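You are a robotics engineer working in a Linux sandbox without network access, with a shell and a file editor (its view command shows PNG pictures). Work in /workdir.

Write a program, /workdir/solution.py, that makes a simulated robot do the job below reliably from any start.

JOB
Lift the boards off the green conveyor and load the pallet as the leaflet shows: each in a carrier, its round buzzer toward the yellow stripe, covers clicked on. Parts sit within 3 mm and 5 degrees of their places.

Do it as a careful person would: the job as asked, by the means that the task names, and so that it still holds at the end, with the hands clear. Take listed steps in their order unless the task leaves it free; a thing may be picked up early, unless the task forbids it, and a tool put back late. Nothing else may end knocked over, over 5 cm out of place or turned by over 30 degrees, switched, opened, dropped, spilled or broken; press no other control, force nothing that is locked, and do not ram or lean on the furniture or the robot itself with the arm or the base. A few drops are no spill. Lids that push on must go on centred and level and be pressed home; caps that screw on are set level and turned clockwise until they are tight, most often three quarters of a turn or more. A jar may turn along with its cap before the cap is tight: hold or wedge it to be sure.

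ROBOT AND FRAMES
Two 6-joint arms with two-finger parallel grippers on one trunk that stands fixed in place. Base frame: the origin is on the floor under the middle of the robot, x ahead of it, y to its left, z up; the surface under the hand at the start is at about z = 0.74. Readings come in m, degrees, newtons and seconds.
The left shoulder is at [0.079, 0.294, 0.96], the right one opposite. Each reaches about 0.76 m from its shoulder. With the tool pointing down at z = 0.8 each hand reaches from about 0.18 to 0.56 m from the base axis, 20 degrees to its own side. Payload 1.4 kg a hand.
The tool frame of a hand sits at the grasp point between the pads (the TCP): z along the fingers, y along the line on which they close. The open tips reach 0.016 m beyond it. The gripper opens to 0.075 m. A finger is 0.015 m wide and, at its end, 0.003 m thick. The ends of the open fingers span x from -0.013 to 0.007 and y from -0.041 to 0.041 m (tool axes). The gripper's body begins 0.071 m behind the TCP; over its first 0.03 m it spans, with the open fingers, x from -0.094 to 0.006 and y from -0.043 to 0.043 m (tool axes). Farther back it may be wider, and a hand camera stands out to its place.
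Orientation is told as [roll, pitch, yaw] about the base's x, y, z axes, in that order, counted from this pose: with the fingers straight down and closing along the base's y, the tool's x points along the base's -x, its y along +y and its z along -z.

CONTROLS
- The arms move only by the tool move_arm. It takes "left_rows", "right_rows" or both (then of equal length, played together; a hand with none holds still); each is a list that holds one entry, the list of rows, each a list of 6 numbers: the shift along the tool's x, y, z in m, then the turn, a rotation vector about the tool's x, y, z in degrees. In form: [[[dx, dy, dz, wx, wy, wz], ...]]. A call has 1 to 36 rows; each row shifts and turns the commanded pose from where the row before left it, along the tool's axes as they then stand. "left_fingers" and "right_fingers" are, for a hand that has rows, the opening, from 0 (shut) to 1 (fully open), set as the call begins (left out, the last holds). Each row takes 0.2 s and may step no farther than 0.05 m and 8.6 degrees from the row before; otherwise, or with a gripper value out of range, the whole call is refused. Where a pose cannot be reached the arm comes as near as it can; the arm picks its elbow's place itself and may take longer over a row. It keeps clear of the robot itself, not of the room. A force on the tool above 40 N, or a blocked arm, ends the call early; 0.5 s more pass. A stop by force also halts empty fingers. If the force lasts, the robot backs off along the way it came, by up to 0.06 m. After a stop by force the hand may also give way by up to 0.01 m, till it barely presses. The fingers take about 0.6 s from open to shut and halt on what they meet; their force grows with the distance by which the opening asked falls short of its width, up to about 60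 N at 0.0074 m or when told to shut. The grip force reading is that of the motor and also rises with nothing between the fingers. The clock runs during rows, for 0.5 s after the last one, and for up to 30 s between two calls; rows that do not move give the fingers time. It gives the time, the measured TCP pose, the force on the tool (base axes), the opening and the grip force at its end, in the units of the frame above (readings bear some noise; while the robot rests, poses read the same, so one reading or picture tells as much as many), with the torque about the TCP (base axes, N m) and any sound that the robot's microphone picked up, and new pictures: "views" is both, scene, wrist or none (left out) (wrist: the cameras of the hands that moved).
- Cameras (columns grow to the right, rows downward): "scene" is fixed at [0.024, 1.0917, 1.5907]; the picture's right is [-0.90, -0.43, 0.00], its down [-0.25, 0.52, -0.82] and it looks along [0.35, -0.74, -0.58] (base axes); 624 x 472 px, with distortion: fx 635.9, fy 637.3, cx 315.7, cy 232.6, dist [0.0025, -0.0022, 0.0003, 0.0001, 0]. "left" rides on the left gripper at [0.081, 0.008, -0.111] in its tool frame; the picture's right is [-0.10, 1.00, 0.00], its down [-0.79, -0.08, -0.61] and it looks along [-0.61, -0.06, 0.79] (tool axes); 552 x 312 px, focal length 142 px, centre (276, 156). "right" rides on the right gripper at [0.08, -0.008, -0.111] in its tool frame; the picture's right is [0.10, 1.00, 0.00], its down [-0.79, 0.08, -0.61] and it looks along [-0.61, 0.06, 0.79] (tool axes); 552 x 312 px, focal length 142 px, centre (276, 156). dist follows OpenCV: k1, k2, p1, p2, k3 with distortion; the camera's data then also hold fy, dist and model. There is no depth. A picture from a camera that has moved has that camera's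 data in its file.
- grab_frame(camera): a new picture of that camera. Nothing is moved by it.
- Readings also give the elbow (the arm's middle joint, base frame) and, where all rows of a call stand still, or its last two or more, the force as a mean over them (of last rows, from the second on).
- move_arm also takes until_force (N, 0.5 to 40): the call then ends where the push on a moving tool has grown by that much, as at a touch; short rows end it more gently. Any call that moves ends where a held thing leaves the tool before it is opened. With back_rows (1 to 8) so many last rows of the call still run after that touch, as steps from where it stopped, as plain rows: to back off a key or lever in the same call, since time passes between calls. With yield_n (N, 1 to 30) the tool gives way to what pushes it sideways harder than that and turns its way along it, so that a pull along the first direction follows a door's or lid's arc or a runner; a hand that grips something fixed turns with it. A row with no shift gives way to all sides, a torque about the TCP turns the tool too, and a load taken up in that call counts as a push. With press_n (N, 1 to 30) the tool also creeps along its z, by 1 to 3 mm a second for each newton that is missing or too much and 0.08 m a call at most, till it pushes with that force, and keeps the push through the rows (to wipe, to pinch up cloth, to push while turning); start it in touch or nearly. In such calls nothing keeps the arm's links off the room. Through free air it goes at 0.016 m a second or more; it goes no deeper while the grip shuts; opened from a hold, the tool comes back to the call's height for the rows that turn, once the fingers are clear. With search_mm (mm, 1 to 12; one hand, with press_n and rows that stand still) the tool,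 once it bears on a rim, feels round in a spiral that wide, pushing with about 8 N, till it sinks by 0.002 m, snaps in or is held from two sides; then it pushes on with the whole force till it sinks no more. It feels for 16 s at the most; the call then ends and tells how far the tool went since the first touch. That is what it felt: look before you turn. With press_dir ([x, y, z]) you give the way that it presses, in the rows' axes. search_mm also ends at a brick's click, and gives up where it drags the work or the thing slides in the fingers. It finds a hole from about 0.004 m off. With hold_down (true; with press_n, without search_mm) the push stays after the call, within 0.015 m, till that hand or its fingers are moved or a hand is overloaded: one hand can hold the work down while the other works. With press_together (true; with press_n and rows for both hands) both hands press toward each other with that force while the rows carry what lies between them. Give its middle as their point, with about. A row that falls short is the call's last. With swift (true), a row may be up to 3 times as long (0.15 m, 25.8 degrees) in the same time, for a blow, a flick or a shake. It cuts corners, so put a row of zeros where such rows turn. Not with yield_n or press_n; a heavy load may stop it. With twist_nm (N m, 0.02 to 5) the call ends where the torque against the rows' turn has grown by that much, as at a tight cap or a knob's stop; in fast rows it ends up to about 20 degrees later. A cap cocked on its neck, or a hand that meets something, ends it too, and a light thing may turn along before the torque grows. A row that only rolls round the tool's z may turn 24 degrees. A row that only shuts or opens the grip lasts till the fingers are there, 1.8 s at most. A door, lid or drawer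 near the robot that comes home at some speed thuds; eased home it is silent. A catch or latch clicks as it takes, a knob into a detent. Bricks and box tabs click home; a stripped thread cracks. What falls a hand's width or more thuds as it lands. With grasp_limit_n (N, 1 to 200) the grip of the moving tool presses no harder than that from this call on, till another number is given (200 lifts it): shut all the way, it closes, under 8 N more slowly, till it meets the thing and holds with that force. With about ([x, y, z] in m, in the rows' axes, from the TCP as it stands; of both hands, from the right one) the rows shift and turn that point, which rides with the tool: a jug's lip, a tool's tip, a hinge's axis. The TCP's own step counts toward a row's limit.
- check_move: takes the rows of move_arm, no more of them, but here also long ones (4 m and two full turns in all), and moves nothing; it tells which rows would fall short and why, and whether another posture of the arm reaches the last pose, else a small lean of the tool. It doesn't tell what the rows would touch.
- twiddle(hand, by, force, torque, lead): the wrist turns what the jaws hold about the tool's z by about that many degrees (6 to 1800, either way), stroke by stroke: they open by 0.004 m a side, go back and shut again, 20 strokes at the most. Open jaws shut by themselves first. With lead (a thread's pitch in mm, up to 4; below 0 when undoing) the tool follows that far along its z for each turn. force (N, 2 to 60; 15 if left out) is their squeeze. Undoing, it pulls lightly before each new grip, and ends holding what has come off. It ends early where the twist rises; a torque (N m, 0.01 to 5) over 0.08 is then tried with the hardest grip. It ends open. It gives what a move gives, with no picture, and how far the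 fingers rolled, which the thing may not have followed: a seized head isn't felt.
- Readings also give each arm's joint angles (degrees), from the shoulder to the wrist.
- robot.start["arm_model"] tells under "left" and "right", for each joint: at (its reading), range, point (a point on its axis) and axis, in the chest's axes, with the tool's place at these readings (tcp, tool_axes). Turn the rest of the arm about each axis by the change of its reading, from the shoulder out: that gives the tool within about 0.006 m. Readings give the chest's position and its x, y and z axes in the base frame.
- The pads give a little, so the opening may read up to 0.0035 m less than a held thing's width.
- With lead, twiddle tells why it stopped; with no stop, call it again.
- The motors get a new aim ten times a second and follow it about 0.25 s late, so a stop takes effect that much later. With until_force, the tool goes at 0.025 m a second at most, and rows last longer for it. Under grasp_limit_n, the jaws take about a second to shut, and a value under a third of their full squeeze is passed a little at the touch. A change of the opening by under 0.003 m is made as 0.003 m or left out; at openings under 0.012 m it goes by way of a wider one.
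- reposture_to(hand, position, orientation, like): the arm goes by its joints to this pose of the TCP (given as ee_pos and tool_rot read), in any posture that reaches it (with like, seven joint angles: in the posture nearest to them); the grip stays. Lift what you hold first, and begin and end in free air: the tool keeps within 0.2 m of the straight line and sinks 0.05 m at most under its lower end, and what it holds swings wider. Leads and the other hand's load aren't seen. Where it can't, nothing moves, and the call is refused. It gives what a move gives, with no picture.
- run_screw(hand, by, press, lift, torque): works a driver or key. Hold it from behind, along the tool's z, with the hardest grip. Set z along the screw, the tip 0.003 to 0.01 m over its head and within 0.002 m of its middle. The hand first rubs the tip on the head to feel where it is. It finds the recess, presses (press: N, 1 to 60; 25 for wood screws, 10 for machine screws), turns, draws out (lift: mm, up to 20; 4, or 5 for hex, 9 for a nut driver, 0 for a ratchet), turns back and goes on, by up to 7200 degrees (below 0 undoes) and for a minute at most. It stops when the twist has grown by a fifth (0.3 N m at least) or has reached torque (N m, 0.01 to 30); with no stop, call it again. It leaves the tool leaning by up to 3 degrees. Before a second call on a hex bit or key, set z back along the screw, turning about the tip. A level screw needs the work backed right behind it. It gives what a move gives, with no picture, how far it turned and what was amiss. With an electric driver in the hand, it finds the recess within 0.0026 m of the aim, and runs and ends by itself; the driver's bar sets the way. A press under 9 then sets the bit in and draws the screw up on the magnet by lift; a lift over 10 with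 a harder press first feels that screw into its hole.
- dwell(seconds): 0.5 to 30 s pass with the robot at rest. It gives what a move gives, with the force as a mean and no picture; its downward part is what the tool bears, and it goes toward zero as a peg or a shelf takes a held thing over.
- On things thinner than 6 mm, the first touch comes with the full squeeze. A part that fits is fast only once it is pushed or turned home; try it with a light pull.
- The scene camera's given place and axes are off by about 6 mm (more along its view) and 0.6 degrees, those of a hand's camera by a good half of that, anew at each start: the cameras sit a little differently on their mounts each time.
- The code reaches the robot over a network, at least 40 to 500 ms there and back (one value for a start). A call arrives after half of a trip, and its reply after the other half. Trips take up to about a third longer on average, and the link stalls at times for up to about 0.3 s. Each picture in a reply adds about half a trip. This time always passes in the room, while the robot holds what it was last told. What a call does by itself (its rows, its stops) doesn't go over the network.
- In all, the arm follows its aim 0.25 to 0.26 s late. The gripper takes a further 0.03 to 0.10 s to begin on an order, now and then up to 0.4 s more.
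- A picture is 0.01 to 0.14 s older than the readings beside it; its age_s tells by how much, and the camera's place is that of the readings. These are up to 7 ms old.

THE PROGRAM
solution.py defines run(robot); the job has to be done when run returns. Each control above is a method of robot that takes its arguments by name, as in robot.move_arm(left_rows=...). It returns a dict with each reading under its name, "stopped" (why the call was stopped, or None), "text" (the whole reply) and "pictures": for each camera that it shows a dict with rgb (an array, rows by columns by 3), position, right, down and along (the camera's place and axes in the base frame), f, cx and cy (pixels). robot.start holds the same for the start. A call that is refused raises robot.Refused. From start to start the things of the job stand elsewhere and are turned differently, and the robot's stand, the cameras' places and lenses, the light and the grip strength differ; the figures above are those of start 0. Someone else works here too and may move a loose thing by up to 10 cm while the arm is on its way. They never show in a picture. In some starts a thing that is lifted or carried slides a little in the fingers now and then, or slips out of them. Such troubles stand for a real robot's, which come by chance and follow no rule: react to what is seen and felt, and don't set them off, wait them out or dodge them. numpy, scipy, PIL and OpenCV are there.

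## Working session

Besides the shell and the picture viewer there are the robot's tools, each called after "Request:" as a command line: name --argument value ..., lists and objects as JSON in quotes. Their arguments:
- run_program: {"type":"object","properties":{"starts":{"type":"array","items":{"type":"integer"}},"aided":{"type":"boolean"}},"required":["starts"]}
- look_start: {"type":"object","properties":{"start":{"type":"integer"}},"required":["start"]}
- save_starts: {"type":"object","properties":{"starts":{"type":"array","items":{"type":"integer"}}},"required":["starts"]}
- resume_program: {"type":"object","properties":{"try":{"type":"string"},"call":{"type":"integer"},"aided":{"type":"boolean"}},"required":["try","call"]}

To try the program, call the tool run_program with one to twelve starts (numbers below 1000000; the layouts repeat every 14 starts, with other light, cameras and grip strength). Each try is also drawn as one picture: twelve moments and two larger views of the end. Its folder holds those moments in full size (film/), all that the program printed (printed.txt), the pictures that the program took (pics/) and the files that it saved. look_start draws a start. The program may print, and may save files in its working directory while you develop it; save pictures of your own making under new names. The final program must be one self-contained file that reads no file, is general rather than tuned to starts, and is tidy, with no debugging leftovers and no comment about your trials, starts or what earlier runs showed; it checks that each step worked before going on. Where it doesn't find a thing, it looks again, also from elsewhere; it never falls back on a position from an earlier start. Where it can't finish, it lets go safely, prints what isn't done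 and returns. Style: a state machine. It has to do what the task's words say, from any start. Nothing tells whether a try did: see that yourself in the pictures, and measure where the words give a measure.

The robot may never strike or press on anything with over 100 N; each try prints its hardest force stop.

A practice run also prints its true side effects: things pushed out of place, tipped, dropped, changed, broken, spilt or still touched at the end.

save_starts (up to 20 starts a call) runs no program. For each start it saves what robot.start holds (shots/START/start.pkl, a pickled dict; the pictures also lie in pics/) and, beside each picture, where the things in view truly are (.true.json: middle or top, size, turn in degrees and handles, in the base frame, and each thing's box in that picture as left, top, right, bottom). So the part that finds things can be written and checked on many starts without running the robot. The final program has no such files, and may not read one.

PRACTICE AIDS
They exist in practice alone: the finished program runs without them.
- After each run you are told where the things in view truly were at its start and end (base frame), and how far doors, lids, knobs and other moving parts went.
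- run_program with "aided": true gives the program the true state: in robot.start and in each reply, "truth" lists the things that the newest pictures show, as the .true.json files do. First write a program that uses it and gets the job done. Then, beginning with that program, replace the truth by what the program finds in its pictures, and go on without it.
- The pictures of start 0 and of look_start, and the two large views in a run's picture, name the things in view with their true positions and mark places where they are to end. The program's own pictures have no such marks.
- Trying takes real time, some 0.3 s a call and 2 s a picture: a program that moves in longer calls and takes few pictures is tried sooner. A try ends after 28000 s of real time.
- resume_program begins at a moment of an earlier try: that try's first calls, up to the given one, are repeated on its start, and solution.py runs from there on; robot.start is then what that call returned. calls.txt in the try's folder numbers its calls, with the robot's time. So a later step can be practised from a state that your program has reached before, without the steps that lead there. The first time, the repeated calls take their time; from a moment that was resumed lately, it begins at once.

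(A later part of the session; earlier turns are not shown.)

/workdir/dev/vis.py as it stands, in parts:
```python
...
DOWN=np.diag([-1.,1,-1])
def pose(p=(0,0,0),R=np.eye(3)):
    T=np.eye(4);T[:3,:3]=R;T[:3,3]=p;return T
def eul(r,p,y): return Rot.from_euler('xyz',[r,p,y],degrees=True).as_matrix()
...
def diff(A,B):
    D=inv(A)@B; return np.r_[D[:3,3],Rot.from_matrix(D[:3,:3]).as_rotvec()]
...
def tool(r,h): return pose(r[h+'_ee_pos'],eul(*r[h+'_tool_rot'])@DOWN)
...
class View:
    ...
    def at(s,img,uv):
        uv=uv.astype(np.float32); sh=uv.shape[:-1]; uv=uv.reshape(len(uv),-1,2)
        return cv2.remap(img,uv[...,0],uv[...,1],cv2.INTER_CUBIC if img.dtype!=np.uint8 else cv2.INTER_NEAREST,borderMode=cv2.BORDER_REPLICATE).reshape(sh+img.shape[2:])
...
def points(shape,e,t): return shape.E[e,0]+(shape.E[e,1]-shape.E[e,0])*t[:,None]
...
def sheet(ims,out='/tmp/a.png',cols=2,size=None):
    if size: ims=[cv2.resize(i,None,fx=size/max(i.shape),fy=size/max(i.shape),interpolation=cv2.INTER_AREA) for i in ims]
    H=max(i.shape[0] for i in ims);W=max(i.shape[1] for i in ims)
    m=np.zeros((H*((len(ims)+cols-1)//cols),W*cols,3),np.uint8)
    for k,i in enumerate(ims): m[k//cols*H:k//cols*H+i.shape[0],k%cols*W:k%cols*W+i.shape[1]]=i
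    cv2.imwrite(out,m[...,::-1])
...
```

View /tmp/a.png

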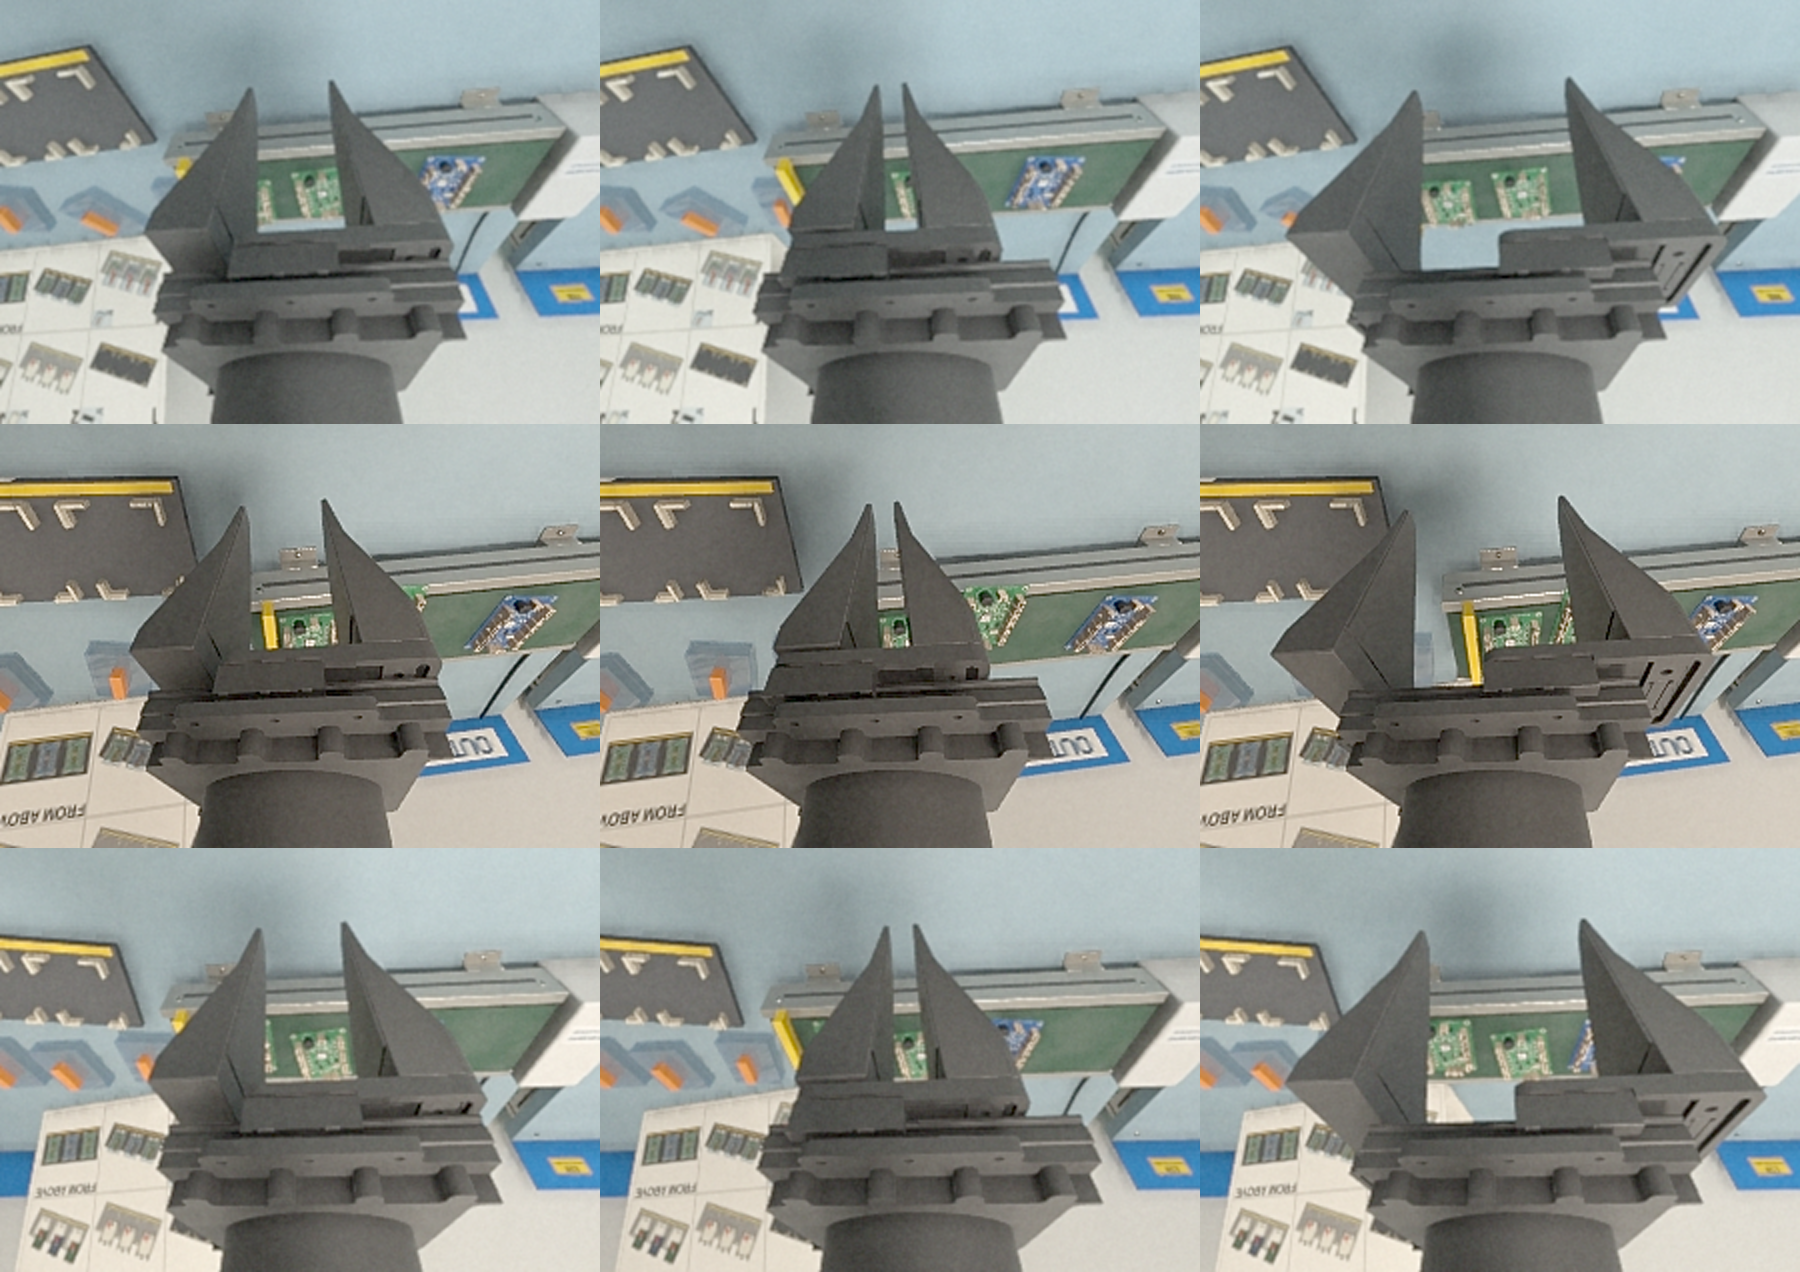

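```bash
cd /workdir/dev; rm -f palobs.pkl pal.pkl pal3.pkl pal12.pkl; python3 -c "
from vis import *
o=pickle.load(open('../runs/006_start3/log.pkl','rb'))
r=o[0]
for x in r: print(x[:6][1].round(2), (x[6:12]).round(2),' lag',(x[:6]-x[6:12]).round(2),x[12:15],round(x[15],1))
"; cat t6.py
```

```text
0.0 [ 0.06 -0.82  0.17 -0.19 -0.57 -0.6 ]  lag [-0.06  0.82 -0.17  0.19  0.57  0.6 ] [-2.7  1.8 -1.3] 5.8
0.25 [ 0.09 -0.8   0.15  0.1  -0.18 -0.32]  lag [-0.02  1.05  0.1   0.15  0.36  0.49] [-2.2  2.4  0.4] 6.8
0.5 [ 0.01 -0.58  0.12  0.19 -0.17 -0.34]  lag [0.14 1.08 0.38 0.31 0.52 0.69] [-0.9  1.8 -0.8] 7.9
0.75 [ 0.1  -0.28  0.32  0.29  0.08 -0.02]  lag [0.12 1.03 0.43 0.46 0.44 0.54] [0.7 0.1 1. ] 8.9
1.0 [ 0.12 -0.07  0.19  0.69  0.19  0.  ]  lag [0.18 1.07 0.81 0.31 0.51 0.7 ] [0.2 0.9 1. ] 10.0
1.25 [ 0.17 -0.11  1.25  0.64  0.26  0.07]  lag [ 0.21  1.36 -0.    0.61  0.61  0.81] [-0.2  0.   0.9] 11.2
1.5 [0.19 0.41 1.23 0.82 0.47 0.14]  lag [0.26 1.09 0.27 0.68 0.58 0.91] [-0.4  1.4 -0.2] 12.1
1.75 [0.29 0.69 1.12 1.26 0.84 0.75]  lag [0.24 1.06 0.63 0.49 0.39 0.48] [-0.6  0.9  0.2] 13.1
2.0 [0.28 0.6  1.87 1.16 0.87 0.75]  lag [0.32 1.4  0.13 0.84 0.53 0.65] [-0.6  0.2  1.5] 14.2
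2.25 [0.43 0.92 1.93 1.63 1.25 0.98]  lag [0.25 1.33 0.32 0.62 0.33 0.6 ] [-1.4  1.   0.6] 15.2
2.5 [0.42 1.   2.08 1.78 1.23 1.14]  lag [0.33 1.5  0.42 0.72 0.52 0.61] [0.2 1.  0.3] 16.4
2.75 [0.53 1.32 2.35 1.89 1.58 1.3 ]  lag [0.3  1.43 0.4  0.86 0.35 0.63] [0.7 0.7 1.1] 17.5
3.0 [0.53 1.57 2.62 2.09 1.48 1.33]  lag [0.37 1.43 0.38 0.91 0.62 0.77] [ 0.  -1.   0.7] 18.5
2.75 [0.5  1.97 2.58 2.65 1.48 1.37]  lag [0.32 0.78 0.17 0.1  0.44 0.55] [-1.9  1.7  0.3] 19.5
2.5 [0.52 1.95 2.59 2.63 1.47 1.29]  lag [ 0.23  0.55 -0.09 -0.13  0.28  0.46] [-2.5  2.2 -0.6] 20.5
2.25 [0.5  1.98 2.51 2.71 1.48 1.36]  lag [ 0.18  0.27 -0.26 -0.46  0.1   0.21] [ 0.2 -0.2 -0.9] 21.5
2.0 [0.44 1.95 2.52 2.65 1.39 1.29]  lag [ 0.16  0.05 -0.52 -0.65  0.01  0.11] [-1.5  0.8  0. ] 22.5
1.75 [0.35 1.92 2.29 2.43 1.44 1.32]  lag [ 0.17 -0.17 -0.54 -0.68 -0.21 -0.09] [-1.1  0.9 -0.7] 23.5
1.5 [0.39 1.9  2.29 1.9  1.4  1.35]  lag [ 0.06 -0.4  -0.79 -0.4  -0.35 -0.3 ] [-0.7  0.9 -0.9] 24.5
1.25 [0.34 1.86 1.74 1.92 1.36 1.29]  lag [ 0.03 -0.61 -0.49 -0.67 -0.49 -0.42] [-1.9  1.1 -0.1] 25.4
1.0 [0.28 1.91 1.62 1.56 1.33 1.25]  lag [ 0.02 -0.91 -0.62 -0.56 -0.63 -0.55] [ 1.5  0.2 -0.4] 26.4
0.75 [0.29 1.92 1.53 1.5  1.34 0.95]  lag [-0.07 -1.17 -0.78 -0.75 -0.82 -0.42] [-0.2  0.6 -1.2] 27.4
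0.5 [0.19 1.89 1.01 1.32 0.79 0.88]  lag [-0.04 -1.39 -0.51 -0.82 -0.44 -0.53] [ 0.4  0.4 -0.5] 28.5
0.25 [0.21 1.87 1.   0.8  0.76 0.89]  lag [-0.14 -1.62 -0.75 -0.55 -0.58 -0.71] [ 1.  -0.7 -0.8] 29.5
0.0 [0.22 1.8  1.01 0.39 0.54 0.6 ]  lag [-0.22 -1.8  -1.01 -0.39 -0.54 -0.6 ] [-0.4 -0.6 -1.2] 30.4
-0.25 [0.2  1.68 0.63 0.19 0.32 0.44]  lag [-0.28 -1.93 -0.88 -0.44 -0.49 -0.61] [-0.5 -0.7 -1.6] 31.4
-0.5 [ 0.14  1.5  -0.16  0.19  0.1   0.37]  lag [-0.29 -2.   -0.34 -0.69 -0.45 -0.72] [ 0.2 -0.5 -1.2] 32.5
-0.75 [ 0.16  1.28 -0.19 -0.09 -0.07  0.37]  lag [-0.39 -2.03 -0.56 -0.66 -0.46 -0.89] [ 0.1 -1.3 -0.9] 33.5
-1.0 [ 0.14  1.18 -0.77 -0.05 -0.05  0.3 ]  lag [-0.44 -2.18 -0.23 -0.95 -0.65 -1.  ] [ 0.3 -0.1 -0.8] 34.5
-1.25 [-0.17  0.48 -0.77 -0.82 -0.57 -0.31]  lag [-0.21 -1.73 -0.48 -0.43 -0.3  -0.57] [ 0.9 -1.   0.2] 35.4
-1.5 [-0.15  0.45 -0.85 -0.95 -0.55 -0.44]  lag [-0.3  -1.95 -0.65 -0.55 -0.5  -0.61] [ 0.4 -1.1 -0.6] 36.4
-1.75 [-0.32  0.36 -1.48 -1.01 -0.71 -0.59]  lag [-0.21 -2.11 -0.27 -0.74 -0.52 -0.64] [-0.2 -0.3 -1.2] 37.4
-2.0 [-0.36 -0.33 -1.39 -1.37 -0.92 -0.66]  lag [-0.24 -1.67 -0.61 -0.63 -0.48 -0.74] [ 0.3 -0.9 -0.5] 38.4
-2.25 [-0.36 -0.4  -1.44 -1.59 -1.04 -0.74]  lag [-0.31 -1.85 -0.81 -0.66 -0.54 -0.83] [ 0.9 -0.1 -1.1] 39.4
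-2.5 [-0.44 -0.5  -2.26 -1.53 -1.16 -1.21]  lag [-0.31 -2.   -0.24 -0.97 -0.59 -0.54] [ 0.1  0.1 -0.6] 40.4
-2.75 [-0.55 -0.9  -2.34 -1.9  -1.43 -1.23]  lag [-0.28 -1.85 -0.41 -0.85 -0.5  -0.69] [ 0.7 -1.2 -1.1] 41.3
-3.0 [-0.57 -1.24 -2.28 -2.18 -1.48 -1.3 ]  lag [-0.33 -1.76 -0.72 -0.82 -0.62 -0.8 ] [ 1.  -0.7 -1.3] 42.4
-2.75 [-0.56 -1.48 -2.03 -2.46 -1.65 -1.35]  lag [-0.26 -1.27 -0.72 -0.29 -0.27 -0.57] [ 0.6 -1.4  0.2] 43.3
-2.5 [-0.54 -1.43 -2.13 -2.35 -1.57 -1.32]  lag [-0.21 -1.07 -0.37 -0.15 -0.18 -0.43] [ 0.8 -1.6 -0.4] 44.3
-2.25 [-0.53 -1.45 -2.09 -2.36 -1.56 -1.32]  lag [-0.14 -0.8  -0.16  0.11 -0.01 -0.26] [ 1.  -1.4 -0.4] 45.3
-2.0 [-0.54 -1.46 -2.03 -2.42 -1.57 -1.33]  lag [-0.06 -0.54  0.03  0.42  0.17 -0.07] [ 0.5 -0.2 -0.4] 46.3
-1.75 [-0.38 -1.32 -2.14 -2.24 -1.48 -1.31]  lag [-0.15 -0.43  0.39  0.49  0.26  0.09] [ 2.  -1.4  0.7] 47.3
-1.5 [-0.45 -1.3  -2.04 -2.21 -1.45 -1.25]  lag [ 0.   -0.2   0.54  0.71  0.4   0.2 ] [ 0.  -2.1 -0.3] 48.2
-1.25 [-0.35 -1.42 -1.61 -2.37 -1.25 -1.31]  lag [-0.02  0.17  0.36  1.12  0.37  0.43] [ 0.5 -0.8  1. ] 49.3
-1.0 [-0.34 -1.37 -1.45 -2.16 -1.22 -1.28]  lag [0.04 0.37 0.45 1.16 0.52 0.58] [ 0.6 -0.2  0.4] 50.3
-0.75 [-0.37 -1.34 -1.15 -2.01 -1.27 -1.28]  lag [0.14 0.59 0.4  1.26 0.74 0.75] [0.6 0.  0.6] 51.4
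-0.5 [-0.27 -1.26 -1.   -1.48 -0.78 -1.02]  lag [0.12 0.76 0.5  0.98 0.43 0.67] [0.1 0.2 0.5] 52.6
-0.25 [-0.25 -1.33 -0.79 -1.18 -0.7  -0.62]  lag [0.18 1.08 0.54 0.93 0.53 0.44] [0.4 0.1 0.3] 53.7
0.0 [-0.21 -1.25 -0.86 -0.65 -0.68 -0.64]  lag [0.21 1.25 0.86 0.65 0.68 0.64] [ 0.7 -0.1  0.9] 54.7
0.25 [-0.2  -1.26  0.18 -0.68 -0.57 -0.68]  lag [0.28 1.51 0.07 0.93 0.74 0.85] [-0.4  0.7  0.7] 55.9
0.5 [-0.16 -0.76  0.21 -0.25 -0.18 -0.51]  lag [0.31 1.26 0.29 0.75 0.53 0.86] [0.  0.6 0.6] 56.9
0.75 [-0.13 -0.58  0.49 -0.04 -0.16 -0.06]  lag [0.35 1.33 0.26 0.79 0.69 0.58] [-0.8  1.1  0.5] 57.8
1.0 [ 0.14 -0.11  0.45  0.19  0.33  0.35]  lag [0.16 1.11 0.55 0.81 0.37 0.35] [-0.9  0.   0.8] 58.8
1.25 [0.19 0.15 0.51 0.58 0.39 0.45]  lag [0.19 1.1  0.74 0.67 0.48 0.43] [-1.1  0.4  1.7] 59.8
1.5 [0.15 0.2  1.08 0.71 0.35 0.38]  lag [0.3  1.3  0.42 0.79 0.7  0.67] [0.1 0.8 0.8] 60.8
1.75 [0.24 0.52 1.19 0.82 0.68 0.49]  lag [0.28 1.23 0.56 0.93 0.54 0.73] [ 1.5 -0.1  1.7] 61.8
2.0 [0.31 0.58 1.78 0.83 0.84 0.69]  lag [0.29 1.42 0.22 1.17 0.56 0.71] [-0.4  0.   1.1] 62.8
2.0 [0.3  0.61 1.82 0.91 0.85 0.72]  lag [0.3  1.39 0.18 1.09 0.55 0.68] [ 0.6 -0.4  0.9] 63.7
2.0 [0.28 0.65 1.75 1.01 0.78 0.71]  lag [0.32 1.35 0.25 0.99 0.62 0.69] [-0.1  0.2  0.8] 64.8
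2.1 [0.31 0.65 1.83 1.01 0.86 0.75]  lag [0.32 1.45 0.27 1.09 0.61 0.72] [ 0.7 -0.3  0.5] 65.7
2.2 [0.41 1.   1.83 1.55 1.15 0.85]  lag [0.25 1.2  0.37 0.65 0.39 0.69] [-0.4 -0.2  1.3] 66.7
2.3 [0.39 1.23 1.77 1.81 1.19 0.91]  lag [0.3  1.07 0.53 0.49 0.42 0.7 ] [-0.6  0.8  1.1] 67.7
2.4 [0.4  1.21 1.91 1.69 1.19 0.92]  lag [0.32 1.19 0.49 0.71 0.49 0.76] [-0.2  0.   0.9] 68.7
2.5 [0.43 1.44 2.11 1.93 1.18 1.07]  lag [0.32 1.06 0.39 0.57 0.57 0.68] [-0.7  1.4  0.3] 69.7
3.5 [0.65 2.45 2.67 2.69 1.69 1.63]  lag [0.4  1.05 0.83 0.81 0.76 0.82] [0.  1.4 0.4] 70.7
3.5 [0.67 2.4  2.87 2.72 1.87 1.89]  lag [0.38 1.1  0.63 0.78 0.58 0.56] [0.4 0.2 0.5] 71.6
3.5 [0.66 2.47 2.77 2.83 1.81 1.88]  lag [0.39 1.03 0.73 0.67 0.64 0.57] [0.1 0.5 0.8] 72.6
-2.0 [-0.21 -0.6  -1.33 -1.5  -0.36 -0.43]  lag [-0.39 -1.4  -0.67 -0.5  -1.04 -0.97] [ 0.8 -0.6 -0.5] 74.2
-2.0 [-0.23 -0.57 -1.43 -1.44 -0.54 -0.54]  lag [-0.37 -1.43 -0.57 -0.56 -0.86 -0.86] [-1.1 -0.2 -1.4] 75.2
-2.0 [-0.21 -0.64 -1.34 -1.54 -0.47 -0.55]  lag [-0.39 -1.36 -0.66 -0.46 -0.93 -0.85] [-0.1  0.  -1.1] 76.2
-2.0 [-0.21 -0.6  -1.42 -1.49 -0.47 -0.55]  lag [-0.39 -1.4  -0.58 -0.51 -0.93 -0.85] [ 0.  -1.  -1.5] 77.2
2.0 [0.27 0.76 1.8  0.93 0.73 0.42]  lag [0.33 1.24 0.2  1.07 0.67 0.98] [ 0.6 -0.3  0.6] 78.6
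2.0 [0.33 0.74 1.93 1.06 1.   0.63]  lag [0.27 1.26 0.07 0.94 0.4  0.77] [0.6 0.3 0.1] 79.6
2.0 [0.31 0.78 1.86 1.15 0.93 0.62]  lag [0.29 1.22 0.14 0.85 0.47 0.78] [0.2 0.7 0.5] 80.6
-3.0 [-0.37 -1.63 -2.24 -2.27 -1.15 -0.97]  lag [-0.53 -1.37 -0.76 -0.73 -0.95 -1.13] [ 0.   0.4 -0.6] 82.0
-3.0 [-0.42 -1.54 -2.63 -2.26 -1.38 -1.18]  lag [-0.48 -1.46 -0.37 -0.74 -0.72 -0.92] [-1.  -0.3 -0.6] 83.0
-3.0 [-0.46 -1.59 -2.58 -2.33 -1.48 -1.22]  lag [-0.44 -1.41 -0.42 -0.67 -0.62 -0.88] [-1.   0.  -0.6] 84.0
from shapes0 import *
import kin
from scipy.optimize import least_squares
obs=pickle.load(open('palobs2.pkl','rb'))
for s in(3,12):
  log=pickle.load(open(f'../runs/005_start{s}/log.pkl','rb'))
  for h in('left','right'):
    A=kin.Arm(log[0]['arm_model'][h]); Q=lambda r:np.array(r[h+'_joint angles'])[A.idx]
    rs=[r for r in log[1:] if r['hand']==h]
    e=np.array([show(inv(pose(*A.fk(Q(r))))@tool(r,h)) for r in rs]); print(s,h,'fk-read',e.mean(0),e.std(0))
    X=np.array([show(inv(tool(r,h))@View(r['pictures'][h]).T) for r in rs if h in r['pictures']]); print(' mount',X.mean(0),X.std(0))
    if s==3:
      qp=Q(log[0])
      for r in rs[:16]:
        qc,_=A.ik(r['cmd'][:3,3],r['cmd'][:3,:3],Q(r)); qr,_=A.ik(tool(r,h)[:3,3],tool(r,h)[:3,:3],Q(r)); print('  lag',qc-qr,'moved',(qr-qp).round(0)); qp=qr
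    o=[x for x in obs if x[3]==s and x[5]==h]
    def res(x):
        out=[]
        for v,T,_,_,i,_,Tp in o:
            r=log[i]; q=Q(r); Tt=tool(r,h)
            Tw=pose(*A.fk(q+x[:6]))@inv(pose(*A.fk(q)))@nudge(v.T,x[6:12]*[1e-3,1e-3,1e-3,.01745,.01745,.01745])
            Tp2=nudge(Tp,[x[12]/1e3,x[13]/1e3,0,0,0,x[14]*.01745])
            Xc=inv(v.T)@Tt
            out.append(show(inv(Tw@Xc)@Tp2@inv(T)@Xc))
        return np.array(out)
    f=least_squares(lambda x:np.r_[(res(x)/[.5,.5,.5,.2,.2,.2]).ravel(),x/([2]*6+[3]*3+[.4]*3+[.4,.4,.3])],np.zeros(15))
    print('  x',f.x,'\n  res',res(f.x).std(0))
```

```bash
cd /workdir/dev; python3 -c "
from vis import *
for s in (3,5,12):
  log=pickle.load(open(f'../runs/005_start{s}/log.pkl','rb'))
  if s==3: print(log[3]['text']); print(log[3].keys()); print({k:v for k,v in log[3]['pictures']['left'].items() if k!='rgb'})
  for r in log:
    if r['stopped']: print(r['stopped'],'|',r['text'][:900]); break
"; cat ../runs/005_start3/solution.py | head -70; python3 t6.py | grep -v lag
```

```text
time_s: 7.1
left_ee_pos: [0.3831, 0.1018, 0.8083]
left_tool_rot: [-0.7, -25.7, -3.4]
left_force: [-1.4, 1.9, 0.7]
left_moment: [0.02, 0.05, -0.01]
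left_gripper_width: 0.0751
left_grasp_force: 0.0
left_joint angles: [33.8, 23.2, 0.0, 119.1, 14.8, 102.1, 27.8]
left_elbow: [0.163, 0.2309, 1.2032]
right_ee_pos: [0.3022, -0.3524, 0.9501]
right_tool_rot: [-0.1, 0.5, 0.1]
right_force: [1.6, 0.5, 0.7]
right_moment: [-0.04, 0.05, 0.01]
right_gripper_width: 0.0751
right_grasp_force: 0.0
right_joint angles: [-10.2, 5.0, 0.0, 106.3, 69.2, 90.2, -10.3]
right_elbow: [0.1017, -0.3079, 1.2231]
left joints allow a turn about the tool's z of: [150.0, -90.0]
chest position: [0.0001, 0.0, 0.9599]
chest axes: [[1.0, 0.0, 0.0], [0.0, 1.0, 0.0], [0.0, 0.0, 1.0]]
dict_keys(['stopped', 'text', 'time_s', 'left_ee_pos', 'left_tool_rot', 'left_force', 'left_moment', 'left_gripper_width', 'left_grasp_force', 'left_joint angles', 'left_elbow', 'right_ee_pos', 'right_tool_rot', 'right_force', 'right_moment', 'right_gripper_width', 'right_grasp_force', 'right_joint angles', 'right_elbow', "left joints allow a turn about the tool's z of", 'chest position', 'chest axes', 'truth', 'pictures', 'cmd', 'hand', 'tag'])
{'position': array([0.26, 0.12, 0.87]), 'right': array([0.15, 0.99, 0.03]), 'down': array([ 0.44, -0.1 ,  0.89]), 'along': array([ 0.89, -0.12, -0.45]), 'f': 142.3, 'cx': 276.0, 'cy': 156.0, 'age_s': 0.048}
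stopped in row 3 (left hand): the force on the tool passed its limit at 40 N (the readings are from after the stop); the commanded pose is now the measured one | time_s: 52.3
left_ee_pos: [0.5401, 0.2585, 0.8413]
left_tool_rot: [-0.3, -4.9, 0.5]
left_force: [-2.7, -0.3, 0.8]
left_moment: [-0.02, 0.05, 0.03]
left_gripper_width: 0.075
left_grasp_force: 0.1
left_joint angles: [4.5, 61.9, 0.0, 41.9, 71.3, 90.1, 5.0]
left_elbow: [0.3118, 0.28, 1.0838]
right_ee_pos: [0.2991, -0.3516, 0.9518]
right_tool_rot: [-0.1, 0.6, 0.4]
right_force: [0.3, -0.6, -0.2]
right_moment: [-0.01, -0.03, -0.02]
right_gripper_width: 0.075
right_grasp_force: 0.0
right_joint angles: [-10.2, 4.3, 0.0, 106.7, 69.6, 90.2, -10.5]
right_elbow: [0.099, -0.3072, 1.223]
left joints allow a turn about the tool's z of: [120.0, -110.0]
chest position: [0.0001, -0.0001, 0.9601]
chest axes: [[1.0, 0.0, 0.0], [0.0, 1.0, 0.0], [0.0, 0.0, 1.0]]
stops so far: 1, the hardest at 40 N
stopped in row 3 (left hand): the force on the tool passed its limit at 40 N (the readings are from after the sto
import sys; sys.path.insert(0,'/workdir/dev')
from vis import *
import kin
def rows_to(A,B,step=0.03,ang=6):
    rv=Rot.from_matrix(A[:3,:3].T@B[:3,:3]).as_rotvec(); dp=B[:3,3]-A[:3,3]
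    n=int(max(1,np.ceil(np.linalg.norm(dp)/step),np.ceil(np.degrees(np.linalg.norm(rv))/ang)))
    rows=[];R=A[:3,:3]
    for i in range(n):
        rows.append([*(R.T@dp/n),*np.degrees(rv/n)]); R=R@Rot.from_rotvec(rv/n).as_matrix()
    return [[float(x) for x in r] for r in rows]
def run(robot):
    log=[dict(robot.start)]; rng=np.random.default_rng(1)
    cmd={h:tool(robot.start,h) for h in('left','right')}
    arm={h:kin.Arm(robot.start['arm_model'][h]) for h in cmd}
    th=robot.start['truth']; th=th['things'] if isinstance(th,dict) else th
    obj=lambda w:sorted([pose(t['centre'][:2]+[t['foot_top_z'][0]],eul(0,0,t['yaw']+90)) for t in th if w in t['name']],key=lambda T:T[1,3])
    def go(h,T,views='wrist',tag='',**k):
        r=robot.move_arm(**{h+'_rows':[rows_to(cmd[h],T)+[[0]*6]]},views=views or 'none',**k)
        cmd[h]=T; r=dict(r); r['cmd']=T; r['hand']=h; r['tag']=tag
        log.append(r); return r
    def over(h,To,p,tilt,yaw=0,roll=0,**k):
        for t in range(tilt,60,3):
            T=To@pose(np.array(p)/1000,eul(roll,-t,yaw)@DOWN)
            q,e=arm[h].ik(T[:3,3],T[:3,:3])
            if e<.5 and q[2]>25: return go(h,T,**k)
    go('left',pose((.3,.35,.95),DOWN),None); go('right',pose((.3,-.35,.95),DOWN),'both')
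    Tp=obj('pallet')[0]
    for h,s in(('left',1),('right',-1)):
        for i in range(12):
            over(h,Tp,(rng.uniform(-60,40),s*rng.uniform(-100,110),rng.uniform(60,130)),int(rng.uniform(-10,30)),rng.uniform(-20,20),rng.uniform(-5,5),tag='pallet')
        cs=obj('cover')[::-s][:2]
        over(h,cs[0],(-60,0,130),20,views=None)
        for c in cs:
            over(h,c,(-50,0,90),10,tag='cover'); over(h,c,(-10,0,75),30,tag='cover');over(h,c,(0,0,62),35,tag='cover'); over(h,c,(-10,0,85),30,yaw=-s*25,tag='cover')
        over(h,Tp,(0,s*100,150),0,views=None)
        if h=='left':
            for b in obj('controller'):
                over(h,b,(0,0,70),0,tag='board'); over(h,b,(30,0,45),0,tag='board'); over(h,b,(20,0,45),30,tag='board'); over(h,b,(20,0,50),20,yaw=30,tag='board')
        else:
            for b in obj('carrier')[::-1]:
                over(h,b,(0,0,90),0,tag='carrier'); over(h,b,(30,0,58),0,tag='carrier'); over(h,b,(20,0,58),30,tag='carrier'); over(h,b,(20,0,60),20,yaw=-35,tag='carrier')
        go(h,pose((.3,s*.35,.9),DOWN),tag='open')
        for w in(.5,.15,1): go(h,cmd[h],tag='finger',**{h+'_fingers':w}); 
    pickle.dump(log,open('log.pkl','wb'))
3 left fk-read [ 0.02  0.   -0.05  0.    0.    0.01] [0.25 0.26 0.25 0.05 0.05 0.05]
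 mount [  80.42    7.93 -109.86  -37.79    0.01   95.58] [0.27 0.21 0.2  0.04 0.04 0.03]
  x [ 0.93 -0.26  1.08 -2.63  0.46 -1.16  2.02 -3.25 -1.75 -0.41  0.18  0.08  1.02 -0.81 -0.75] 
  res [1.14 0.73 1.09 0.17 0.22 0.19]
3 right fk-read [ 0.07 -0.05 -0.09 -0.01 -0.    0.01] [0.31 0.3  0.25 0.05 0.06 0.05]
 mount [  80.57   -8.09 -111.01  -37.78   -0.01   84.37] [0.18 0.18 0.13 0.03 0.03 0.03]
  x [-0.54  0.56  0.62 -0.2  -0.21 -2.75 -1.7   0.6  -2.01 -0.35 -0.28 -0.26 -0.39 -0.2  -0.28] 
  res [0.76 0.54 0.64 0.19 0.22 0.16]
12 left fk-read [ 0.03  0.06 -0.08 -0.   -0.01 -0.01] [0.3  0.27 0.2  0.04 0.06 0.05]
 mount [  80.51    8.13 -110.14  -37.79    0.     95.58] [0.28 0.14 0.16 0.03 0.03 0.03]
  x [-0.49  0.74  0.13  0.08  0.05  0.66 -4.93 -0.76  5.15 -0.66 -0.21  0.05 -0.46  0.19  0.38] 
  res [0.86 0.53 0.68 0.23 0.25 0.21]
12 right fk-read [-0.06 -0.03 -0.06 -0.02  0.   -0.  ] [0.28 0.25 0.25 0.04 0.05 0.06]
 mount [  80.31   -8.17 -110.94  -37.78   -0.01   84.39] [0.13 0.19 0.17 0.03 0.03 0.03]
  x [-0.29  0.55  0.43 -0.68  0.12  1.14  1.15  3.08 -0.29 -0.52 -0.35 -0.27  0.06  0.11 -0.17] 
  res [0.69 0.5  0.41 0.12 0.18 0.14]
```

```bash
cd /workdir/dev; python3 t6.py | grep lag | head -32; cat > t13.py <<'E'
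from shapes0 import *
import glob
ims=[cv2.imread(f'../shots/{s}/pics/'+sorted(x.split('/')[-1] for x in glob.glob(f'../shots/{s}/pics/*scene.png'))[0])[...,::-1] for s in (1,2,4,6,7,9)]
sheet(ims,cols=3)
E
python3 t13.py
```

```text
  lag [ 0.18 -0.18  0.31 -0.66  0.1   0.98] moved [29. -2.  4. -2. -0. 27.]
  lag [ 0.15  0.58 -1.04 -0.54  0.96  0.68] moved [ 44.  19.  12. -55.  12.  39.]
  lag [ 0.37  1.22  0.17  1.29 -0.76  0.68] moved [  1.  45. -91.  67. -13.  22.]
  lag [ 0.28 -1.48  0.76 -0.96  0.4  -0.95] moved [ -0. -31.  64. -38.   3. -24.]
  lag [ 0.05  2.62 -3.13  2.32  0.4   1.01] moved [ 10.  24. -53.  37.   1.  23.]
  lag [ 0.15 -1.78  0.06 -0.32  0.25 -0.71] moved [-13.  -1.  10.  -8.   1. -24.]
  lag [-0.15  0.78 -0.06  0.28  0.77  0.98] moved [18. -0. -7. -5. 15. 33.]
  lag [-0.12 -1.63  0.48  0.41 -0.92 -0.95] moved [-10.  -7.  23.   1. -22.  -7.]
  lag [ 0.19  1.28 -0.28  0.27  0.85 -0.47] moved [  4.   7. -26.   5.  11.  -1.]
  lag [-0.2  -1.05  0.43 -0.52  0.54 -0.62] moved [ -3. -36.  67. -41.   5. -17.]
  lag [ 0.03  1.45 -1.15  1.15  0.76  1.  ] moved [ 13.  27. -51.  30.   9.  39.]
  lag [-0.25  1.53 -1.34  0.88 -0.63 -0.82] moved [-2.  6. -8.  1. -5. -2.]
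  lag [-0.32 -1.5   0.99 -1.19 -0.67 -1.17] moved [ -7. -33.  57. -37.  -0. -36.]
  lag [-0.1   1.34 -1.15  1.2  -0.75 -0.93] moved [-28.  20. -39.  20. -12. -23.]
  lag [-0.28  1.3  -1.31  1.23 -0.56 -0.73] moved [ -1.  18. -25.  17.  -2.  -1.]
  lag [-0.35  0.32  0.53 -5.36  0.41 -0.95] moved [  0. -11.  27. -30.   2.  -1.]
  lag [ 0.28 -0.96  1.06 -0.58 -0.19  0.68] moved [18. -1.  4. -3. -0. 17.]
  lag [ 0.    0.47  0.41  0.38 -0.54  0.42] moved [ 47.  59. -70.   4.  -2.  35.]
  lag [-0.05 -1.88  0.5  -0.35  0.63 -0.57] moved [ -7.  -9.  21.  -4.   4. -10.]
  lag [-0.27  1.58 -1.71  1.11  0.73  0.67] moved [ 20.   7. -20.  -3.  14.  32.]
  lag [-0.23  1.26 -1.19  0.98 -0.82  0.45] moved [ -5.   7.  -8.  10. -10.   1.]
  lag [-0.11 -1.19  0.34 -1.31  0.74 -0.69] moved [ -2. -39.  74. -44.   4. -17.]
  lag [-0.08  1.57 -1.35  1.52 -0.71 -0.59] moved [ -8.  27. -57.  41.  -5.  -2.]
  lag [ 0.01  1.14 -0.43 -0.46 -0.42  0.73] moved [  6.  11. -14.  -2.  -1.  16.]
  lag [-0.08  0.52  0.93 -0.31  0.6  -0.57] moved [ 5.  0. -3.  2.  1. -9.]
  lag [-0.07 -1.22  0.2  -0.37 -0.64 -0.66] moved [-15. -25.  45. -13.  -1.  -6.]
  lag [ 0.08  1.34 -1.05  0.71 -0.43  0.69] moved [ 16.   8. -11.   1.  -2.  20.]
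  lag [-0.02 -1.34  0.67 -0.87 -0.2  -0.67] moved [-15. -15.  22. -22.   2. -27.]
  lag [ 0.07  1.31 -1.35  1.    0.61  0.98] moved [  8.  16. -20.  18.   5.  23.]
  lag [-0.17 -1.64 -0.5  -0.14  0.39 -0.63] moved [-15.  -1.  -7.  -0.   4.  -7.]
  lag [-0.12  2.   -3.16  1.98 -0.76 -0.62] moved [ -3.  14. -21.  12.  -5.  -1.]
  lag [ 0.23 -1.98  0.83 -1.22  0.75 -0.4 ] moved [  1.  -8.  26. -31.  10.  -2.]
```

View /tmp/a.png

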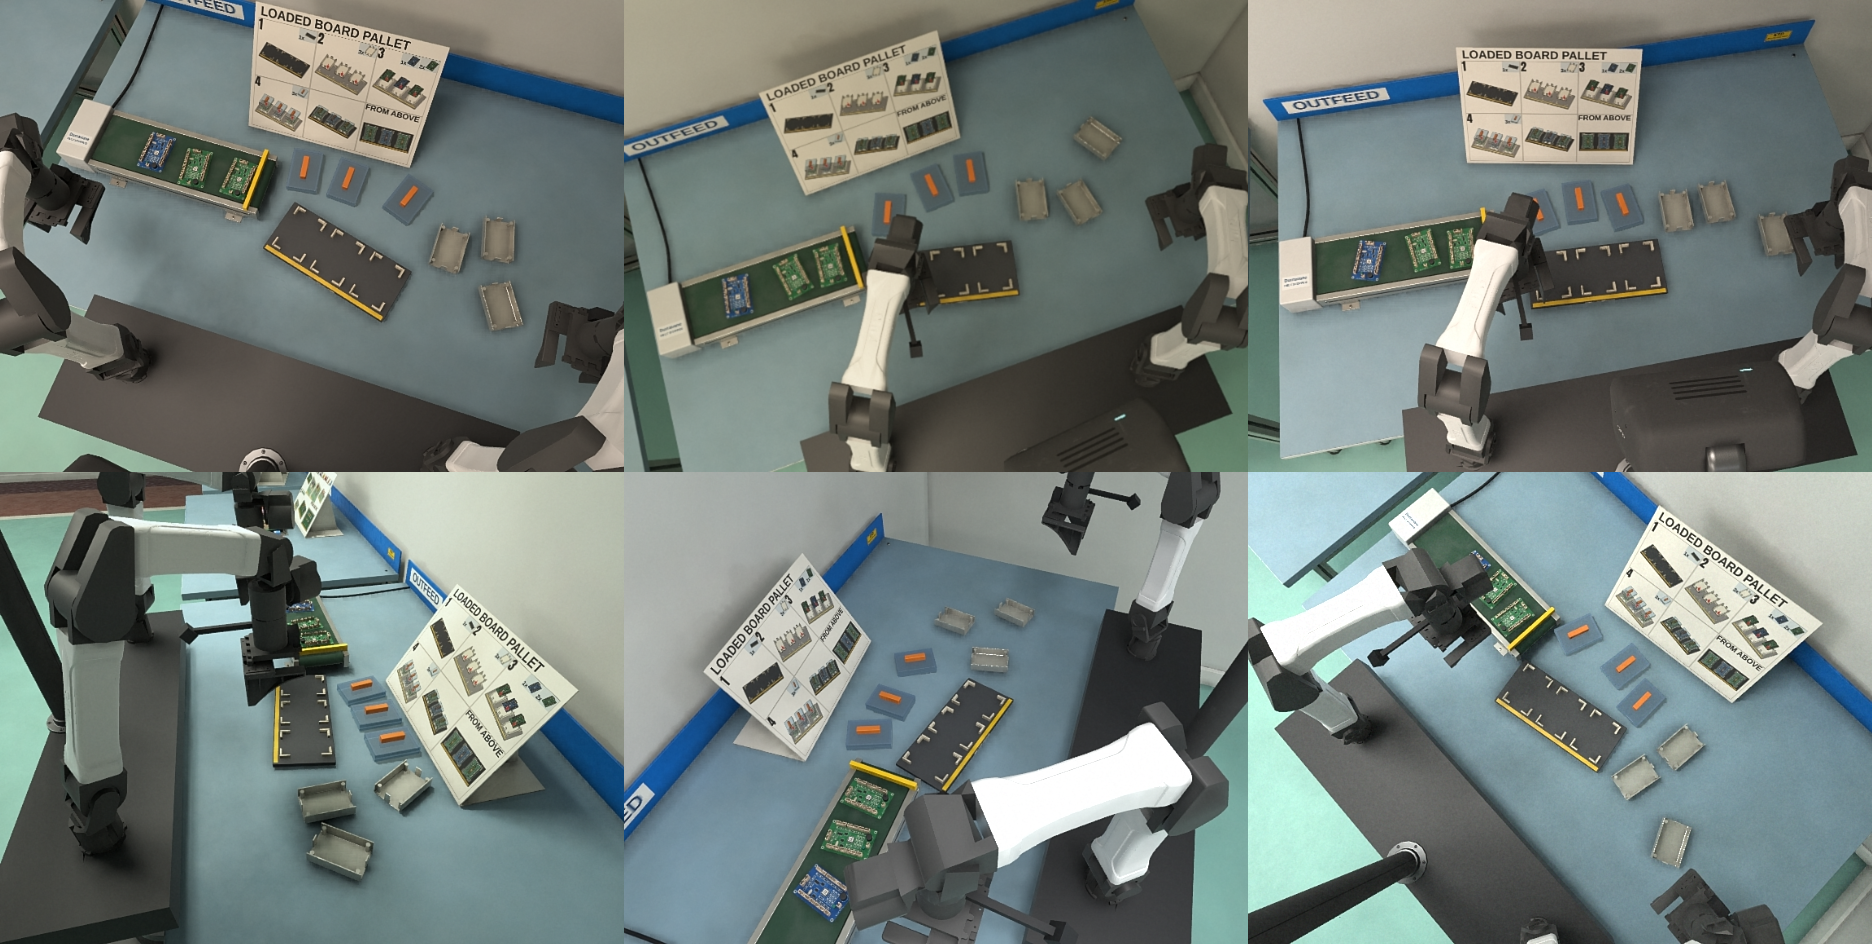

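```bash
cd /workdir/dev; cat > arm.py <<'E'
from vis import *
JOINTS=[0,1,3,4,5,6]
def turn(axis,a):
    x,y,z=axis;K=np.array([[0,-z,y],[z,0,-x],[-y,x,0]])
    return np.eye(3)+np.sin(a)*K+(1-np.cos(a))*K@K
def between(A,B,t):
    rv=Rot.from_matrix(A[:3,:3].T@B[:3,:3]).as_rotvec()
    return pose(A[:3,3]+t*(B[:3,3]-A[:3,3]),A[:3,:3]@Rot.from_rotvec(rv*t).as_matrix())
class Arm:
    def __init__(s,robot,side):
        s.robot,s.side=robot,side; m=robot.start['arm_model'][side]; chest=np.array(robot.start['chest position'])
        s.at=np.array(m['at'])[JOINTS]; s.range=np.array(m['range'])[JOINTS]
        s.points=np.array(m['point'])[JOINTS]+chest; ax=np.array(m['axis'])[JOINTS]; s.axes=ax/np.linalg.norm(ax,axis=1)[:,None]
        s.home=pose(np.array(m['tcp'])+chest,Rot.from_matrix(np.array(m['tool_axes']).T).as_matrix())
        s.q=s.at.copy(); s.read(robot.start); s.aim=s.T.copy(); s.qa=s.q.copy()
        s.half=np.array([.25,1.45,.65,.8,.6,.7]); s.mid=np.array([0,-.1,-.2,.1,0,0.]); s.way=np.zeros(6)
    def fk(s,q,jac=False):
        R=np.eye(3);t=np.zeros(3);A=[];P=[]
        for i in range(6):
            A.append(R@s.axes[i]);P.append(R@s.points[i]+t)
            Ri=turn(s.axes[i],np.radians(q[i]-s.at[i])); t=t+R@(s.points[i]-Ri@s.points[i]); R=R@Ri
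        T=pose(t,R)@s.home
        if not jac: return T
        A=np.array(A); return T,np.radians(np.c_[np.cross(A,T[:3,3]-np.array(P)),A].T)
    def ik(s,T,q=None):
        q=np.array(s.q if q is None else q,float); w=np.array([1,1,1,.3,.3,.3])
        for _ in range(40):
            F,J=s.fk(q,True); e=np.r_[T[:3,3]-F[:3,3],Rot.from_matrix(T[:3,:3]@F[:3,:3].T).as_rotvec()]*w
            if np.linalg.norm(e)<1e-5: break
            J=J*w[:,None]; d=np.linalg.solve(J.T@J+1e-9*np.eye(6),J.T@e)
            q=np.clip(q+d*min(1,15/np.abs(d).max()),s.range[:,0]+[2,2,8,2,2,2],s.range[:,1]-2)
        return q,np.linalg.norm(e)
    def read(s,r):
        s.T=tool(r,s.side); s.q=s.ik(s.T,np.array(r[s.side+'_joint angles'])[JOINTS])[0]
        s.width=r[s.side+'_gripper_width']; s.force=np.array(r[s.side+'_force']); s.reply=r
    def send(s,aims,**kw):
        rows=[];A=s.aim
        for B in aims:
            d=diff(A,B); n=int(max(1,np.ceil(np.linalg.norm(d[:3])/.048),np.ceil(np.degrees(np.linalg.norm(d[3:]))/8.4)))
            for C in [between(A,B,(k+1)/n) for k in range(n)]:
                d=diff(A,C); rows.append([float(x) for x in np.r_[d[:3],np.degrees(d[3:])]]); A=C
        if 'fingers' in kw: kw[s.side+'_fingers']=float(kw.pop('fingers'))
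        for k in range(0,len(rows),36):
            r=s.robot.move_arm(**{s.side+'_rows':[rows[k:k+36]]},**kw); s.read(r)
            if r['stopped']: break
        s.aim=s.T.copy() if r['stopped'] else A
        s.qa=s.ik(s.aim)[0]
        return r
    def move(s,*goals,step=.035,rest=1,**kw):
        qs=[s.q];A=s.T
        for B in goals:
            d=diff(A,B); n=int(max(1,np.ceil(np.linalg.norm(d[:3])/step),np.ceil(np.degrees(np.linalg.norm(d[3:]))/(step*200))))
            ts=list(np.arange(1,n+1)/n)
            if B is goals[-1] and n>1: ts=ts[:-1]+[1-.45/n,1-.12/n,1]
            for t in ts: qs.append(s.ik(between(A,B,t),qs[-1])[0])
            A=B
        way=np.clip((s.qa-s.q-s.mid)/s.half,-1,1); aims=[]
        for a,b in zip(qs,qs[1:]):
            way=np.clip(way+(b-a)/.12,-1,1); aims.append(s.fk(b+s.mid+s.half*way))
        s.way=way; s.qd=qs[-1]
        return s.send(aims+aims[-1:]*rest,**kw)
    def look(s):
        return s.robot.grab_frame(camera=s.side)
E
cat > rec.py <<'E'
import pickle
class Rec:
    def __init__(s,robot): s.r=robot; s.start=robot.start; s.Refused=robot.Refused; s.log=[('start',{},dict(robot.start))]
    def __getattr__(s,n):
        def f(**k):
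            r=getattr(s.r,n)(**k); s.log.append((n,k,dict(r))); return r
        return f
    def tag(s,t): s.log[-1][2]['tag']=t
    def save(s): pickle.dump(s.log,open('log.pkl','wb'))
E
cat > ../solution.py <<'E'
import sys; sys.path.insert(0,'/workdir/dev')
from arm import *
from rec import Rec
def run(robot):
    robot=Rec(robot)
    A={h:Arm(robot,h) for h in('left','right')}
    P=lambda x,y,z,t,yaw=0:pose((x,y,z),eul(0,-t,yaw)@DOWN)
    def shot(a,T,tag):
        a.move(T,rest=2); print(a.side,tag,'err',a.qd-a.q,'way',a.way)
        a.look(); robot.tag(tag)
    for h,s in(('left',1),('right',-1)):
        a=A[h]; a.move(P(.3,s*.33,.95,0))
    for h,s in(('left',1),('right',-1)):
        a=A[h]
        shot(a,P(.27,s*.32,.83,-15),'finger')
        for w in(.5,0): a.move(a.T,rest=4,fingers=w); a.look(); robot.tag('finger')
        a.move(P(.3,s*.33,.95,0),fingers=1)
        if h=='left': shot(a,P(.494,.38,.943,20),'board')
        else: shot(a,P(.367,-.35,1.017,22),'carrier'); shot(a,P(.50,-.35,.97,22),'carrier')
        shot(a,P(.407,s*.02,.944,15),'pallet'); shot(a,P(.505,s*.02,.944,30),'cover')
        a.move(P(.3,s*.33,.95,0))
    robot.save()
E
```

```text
(no output)
```

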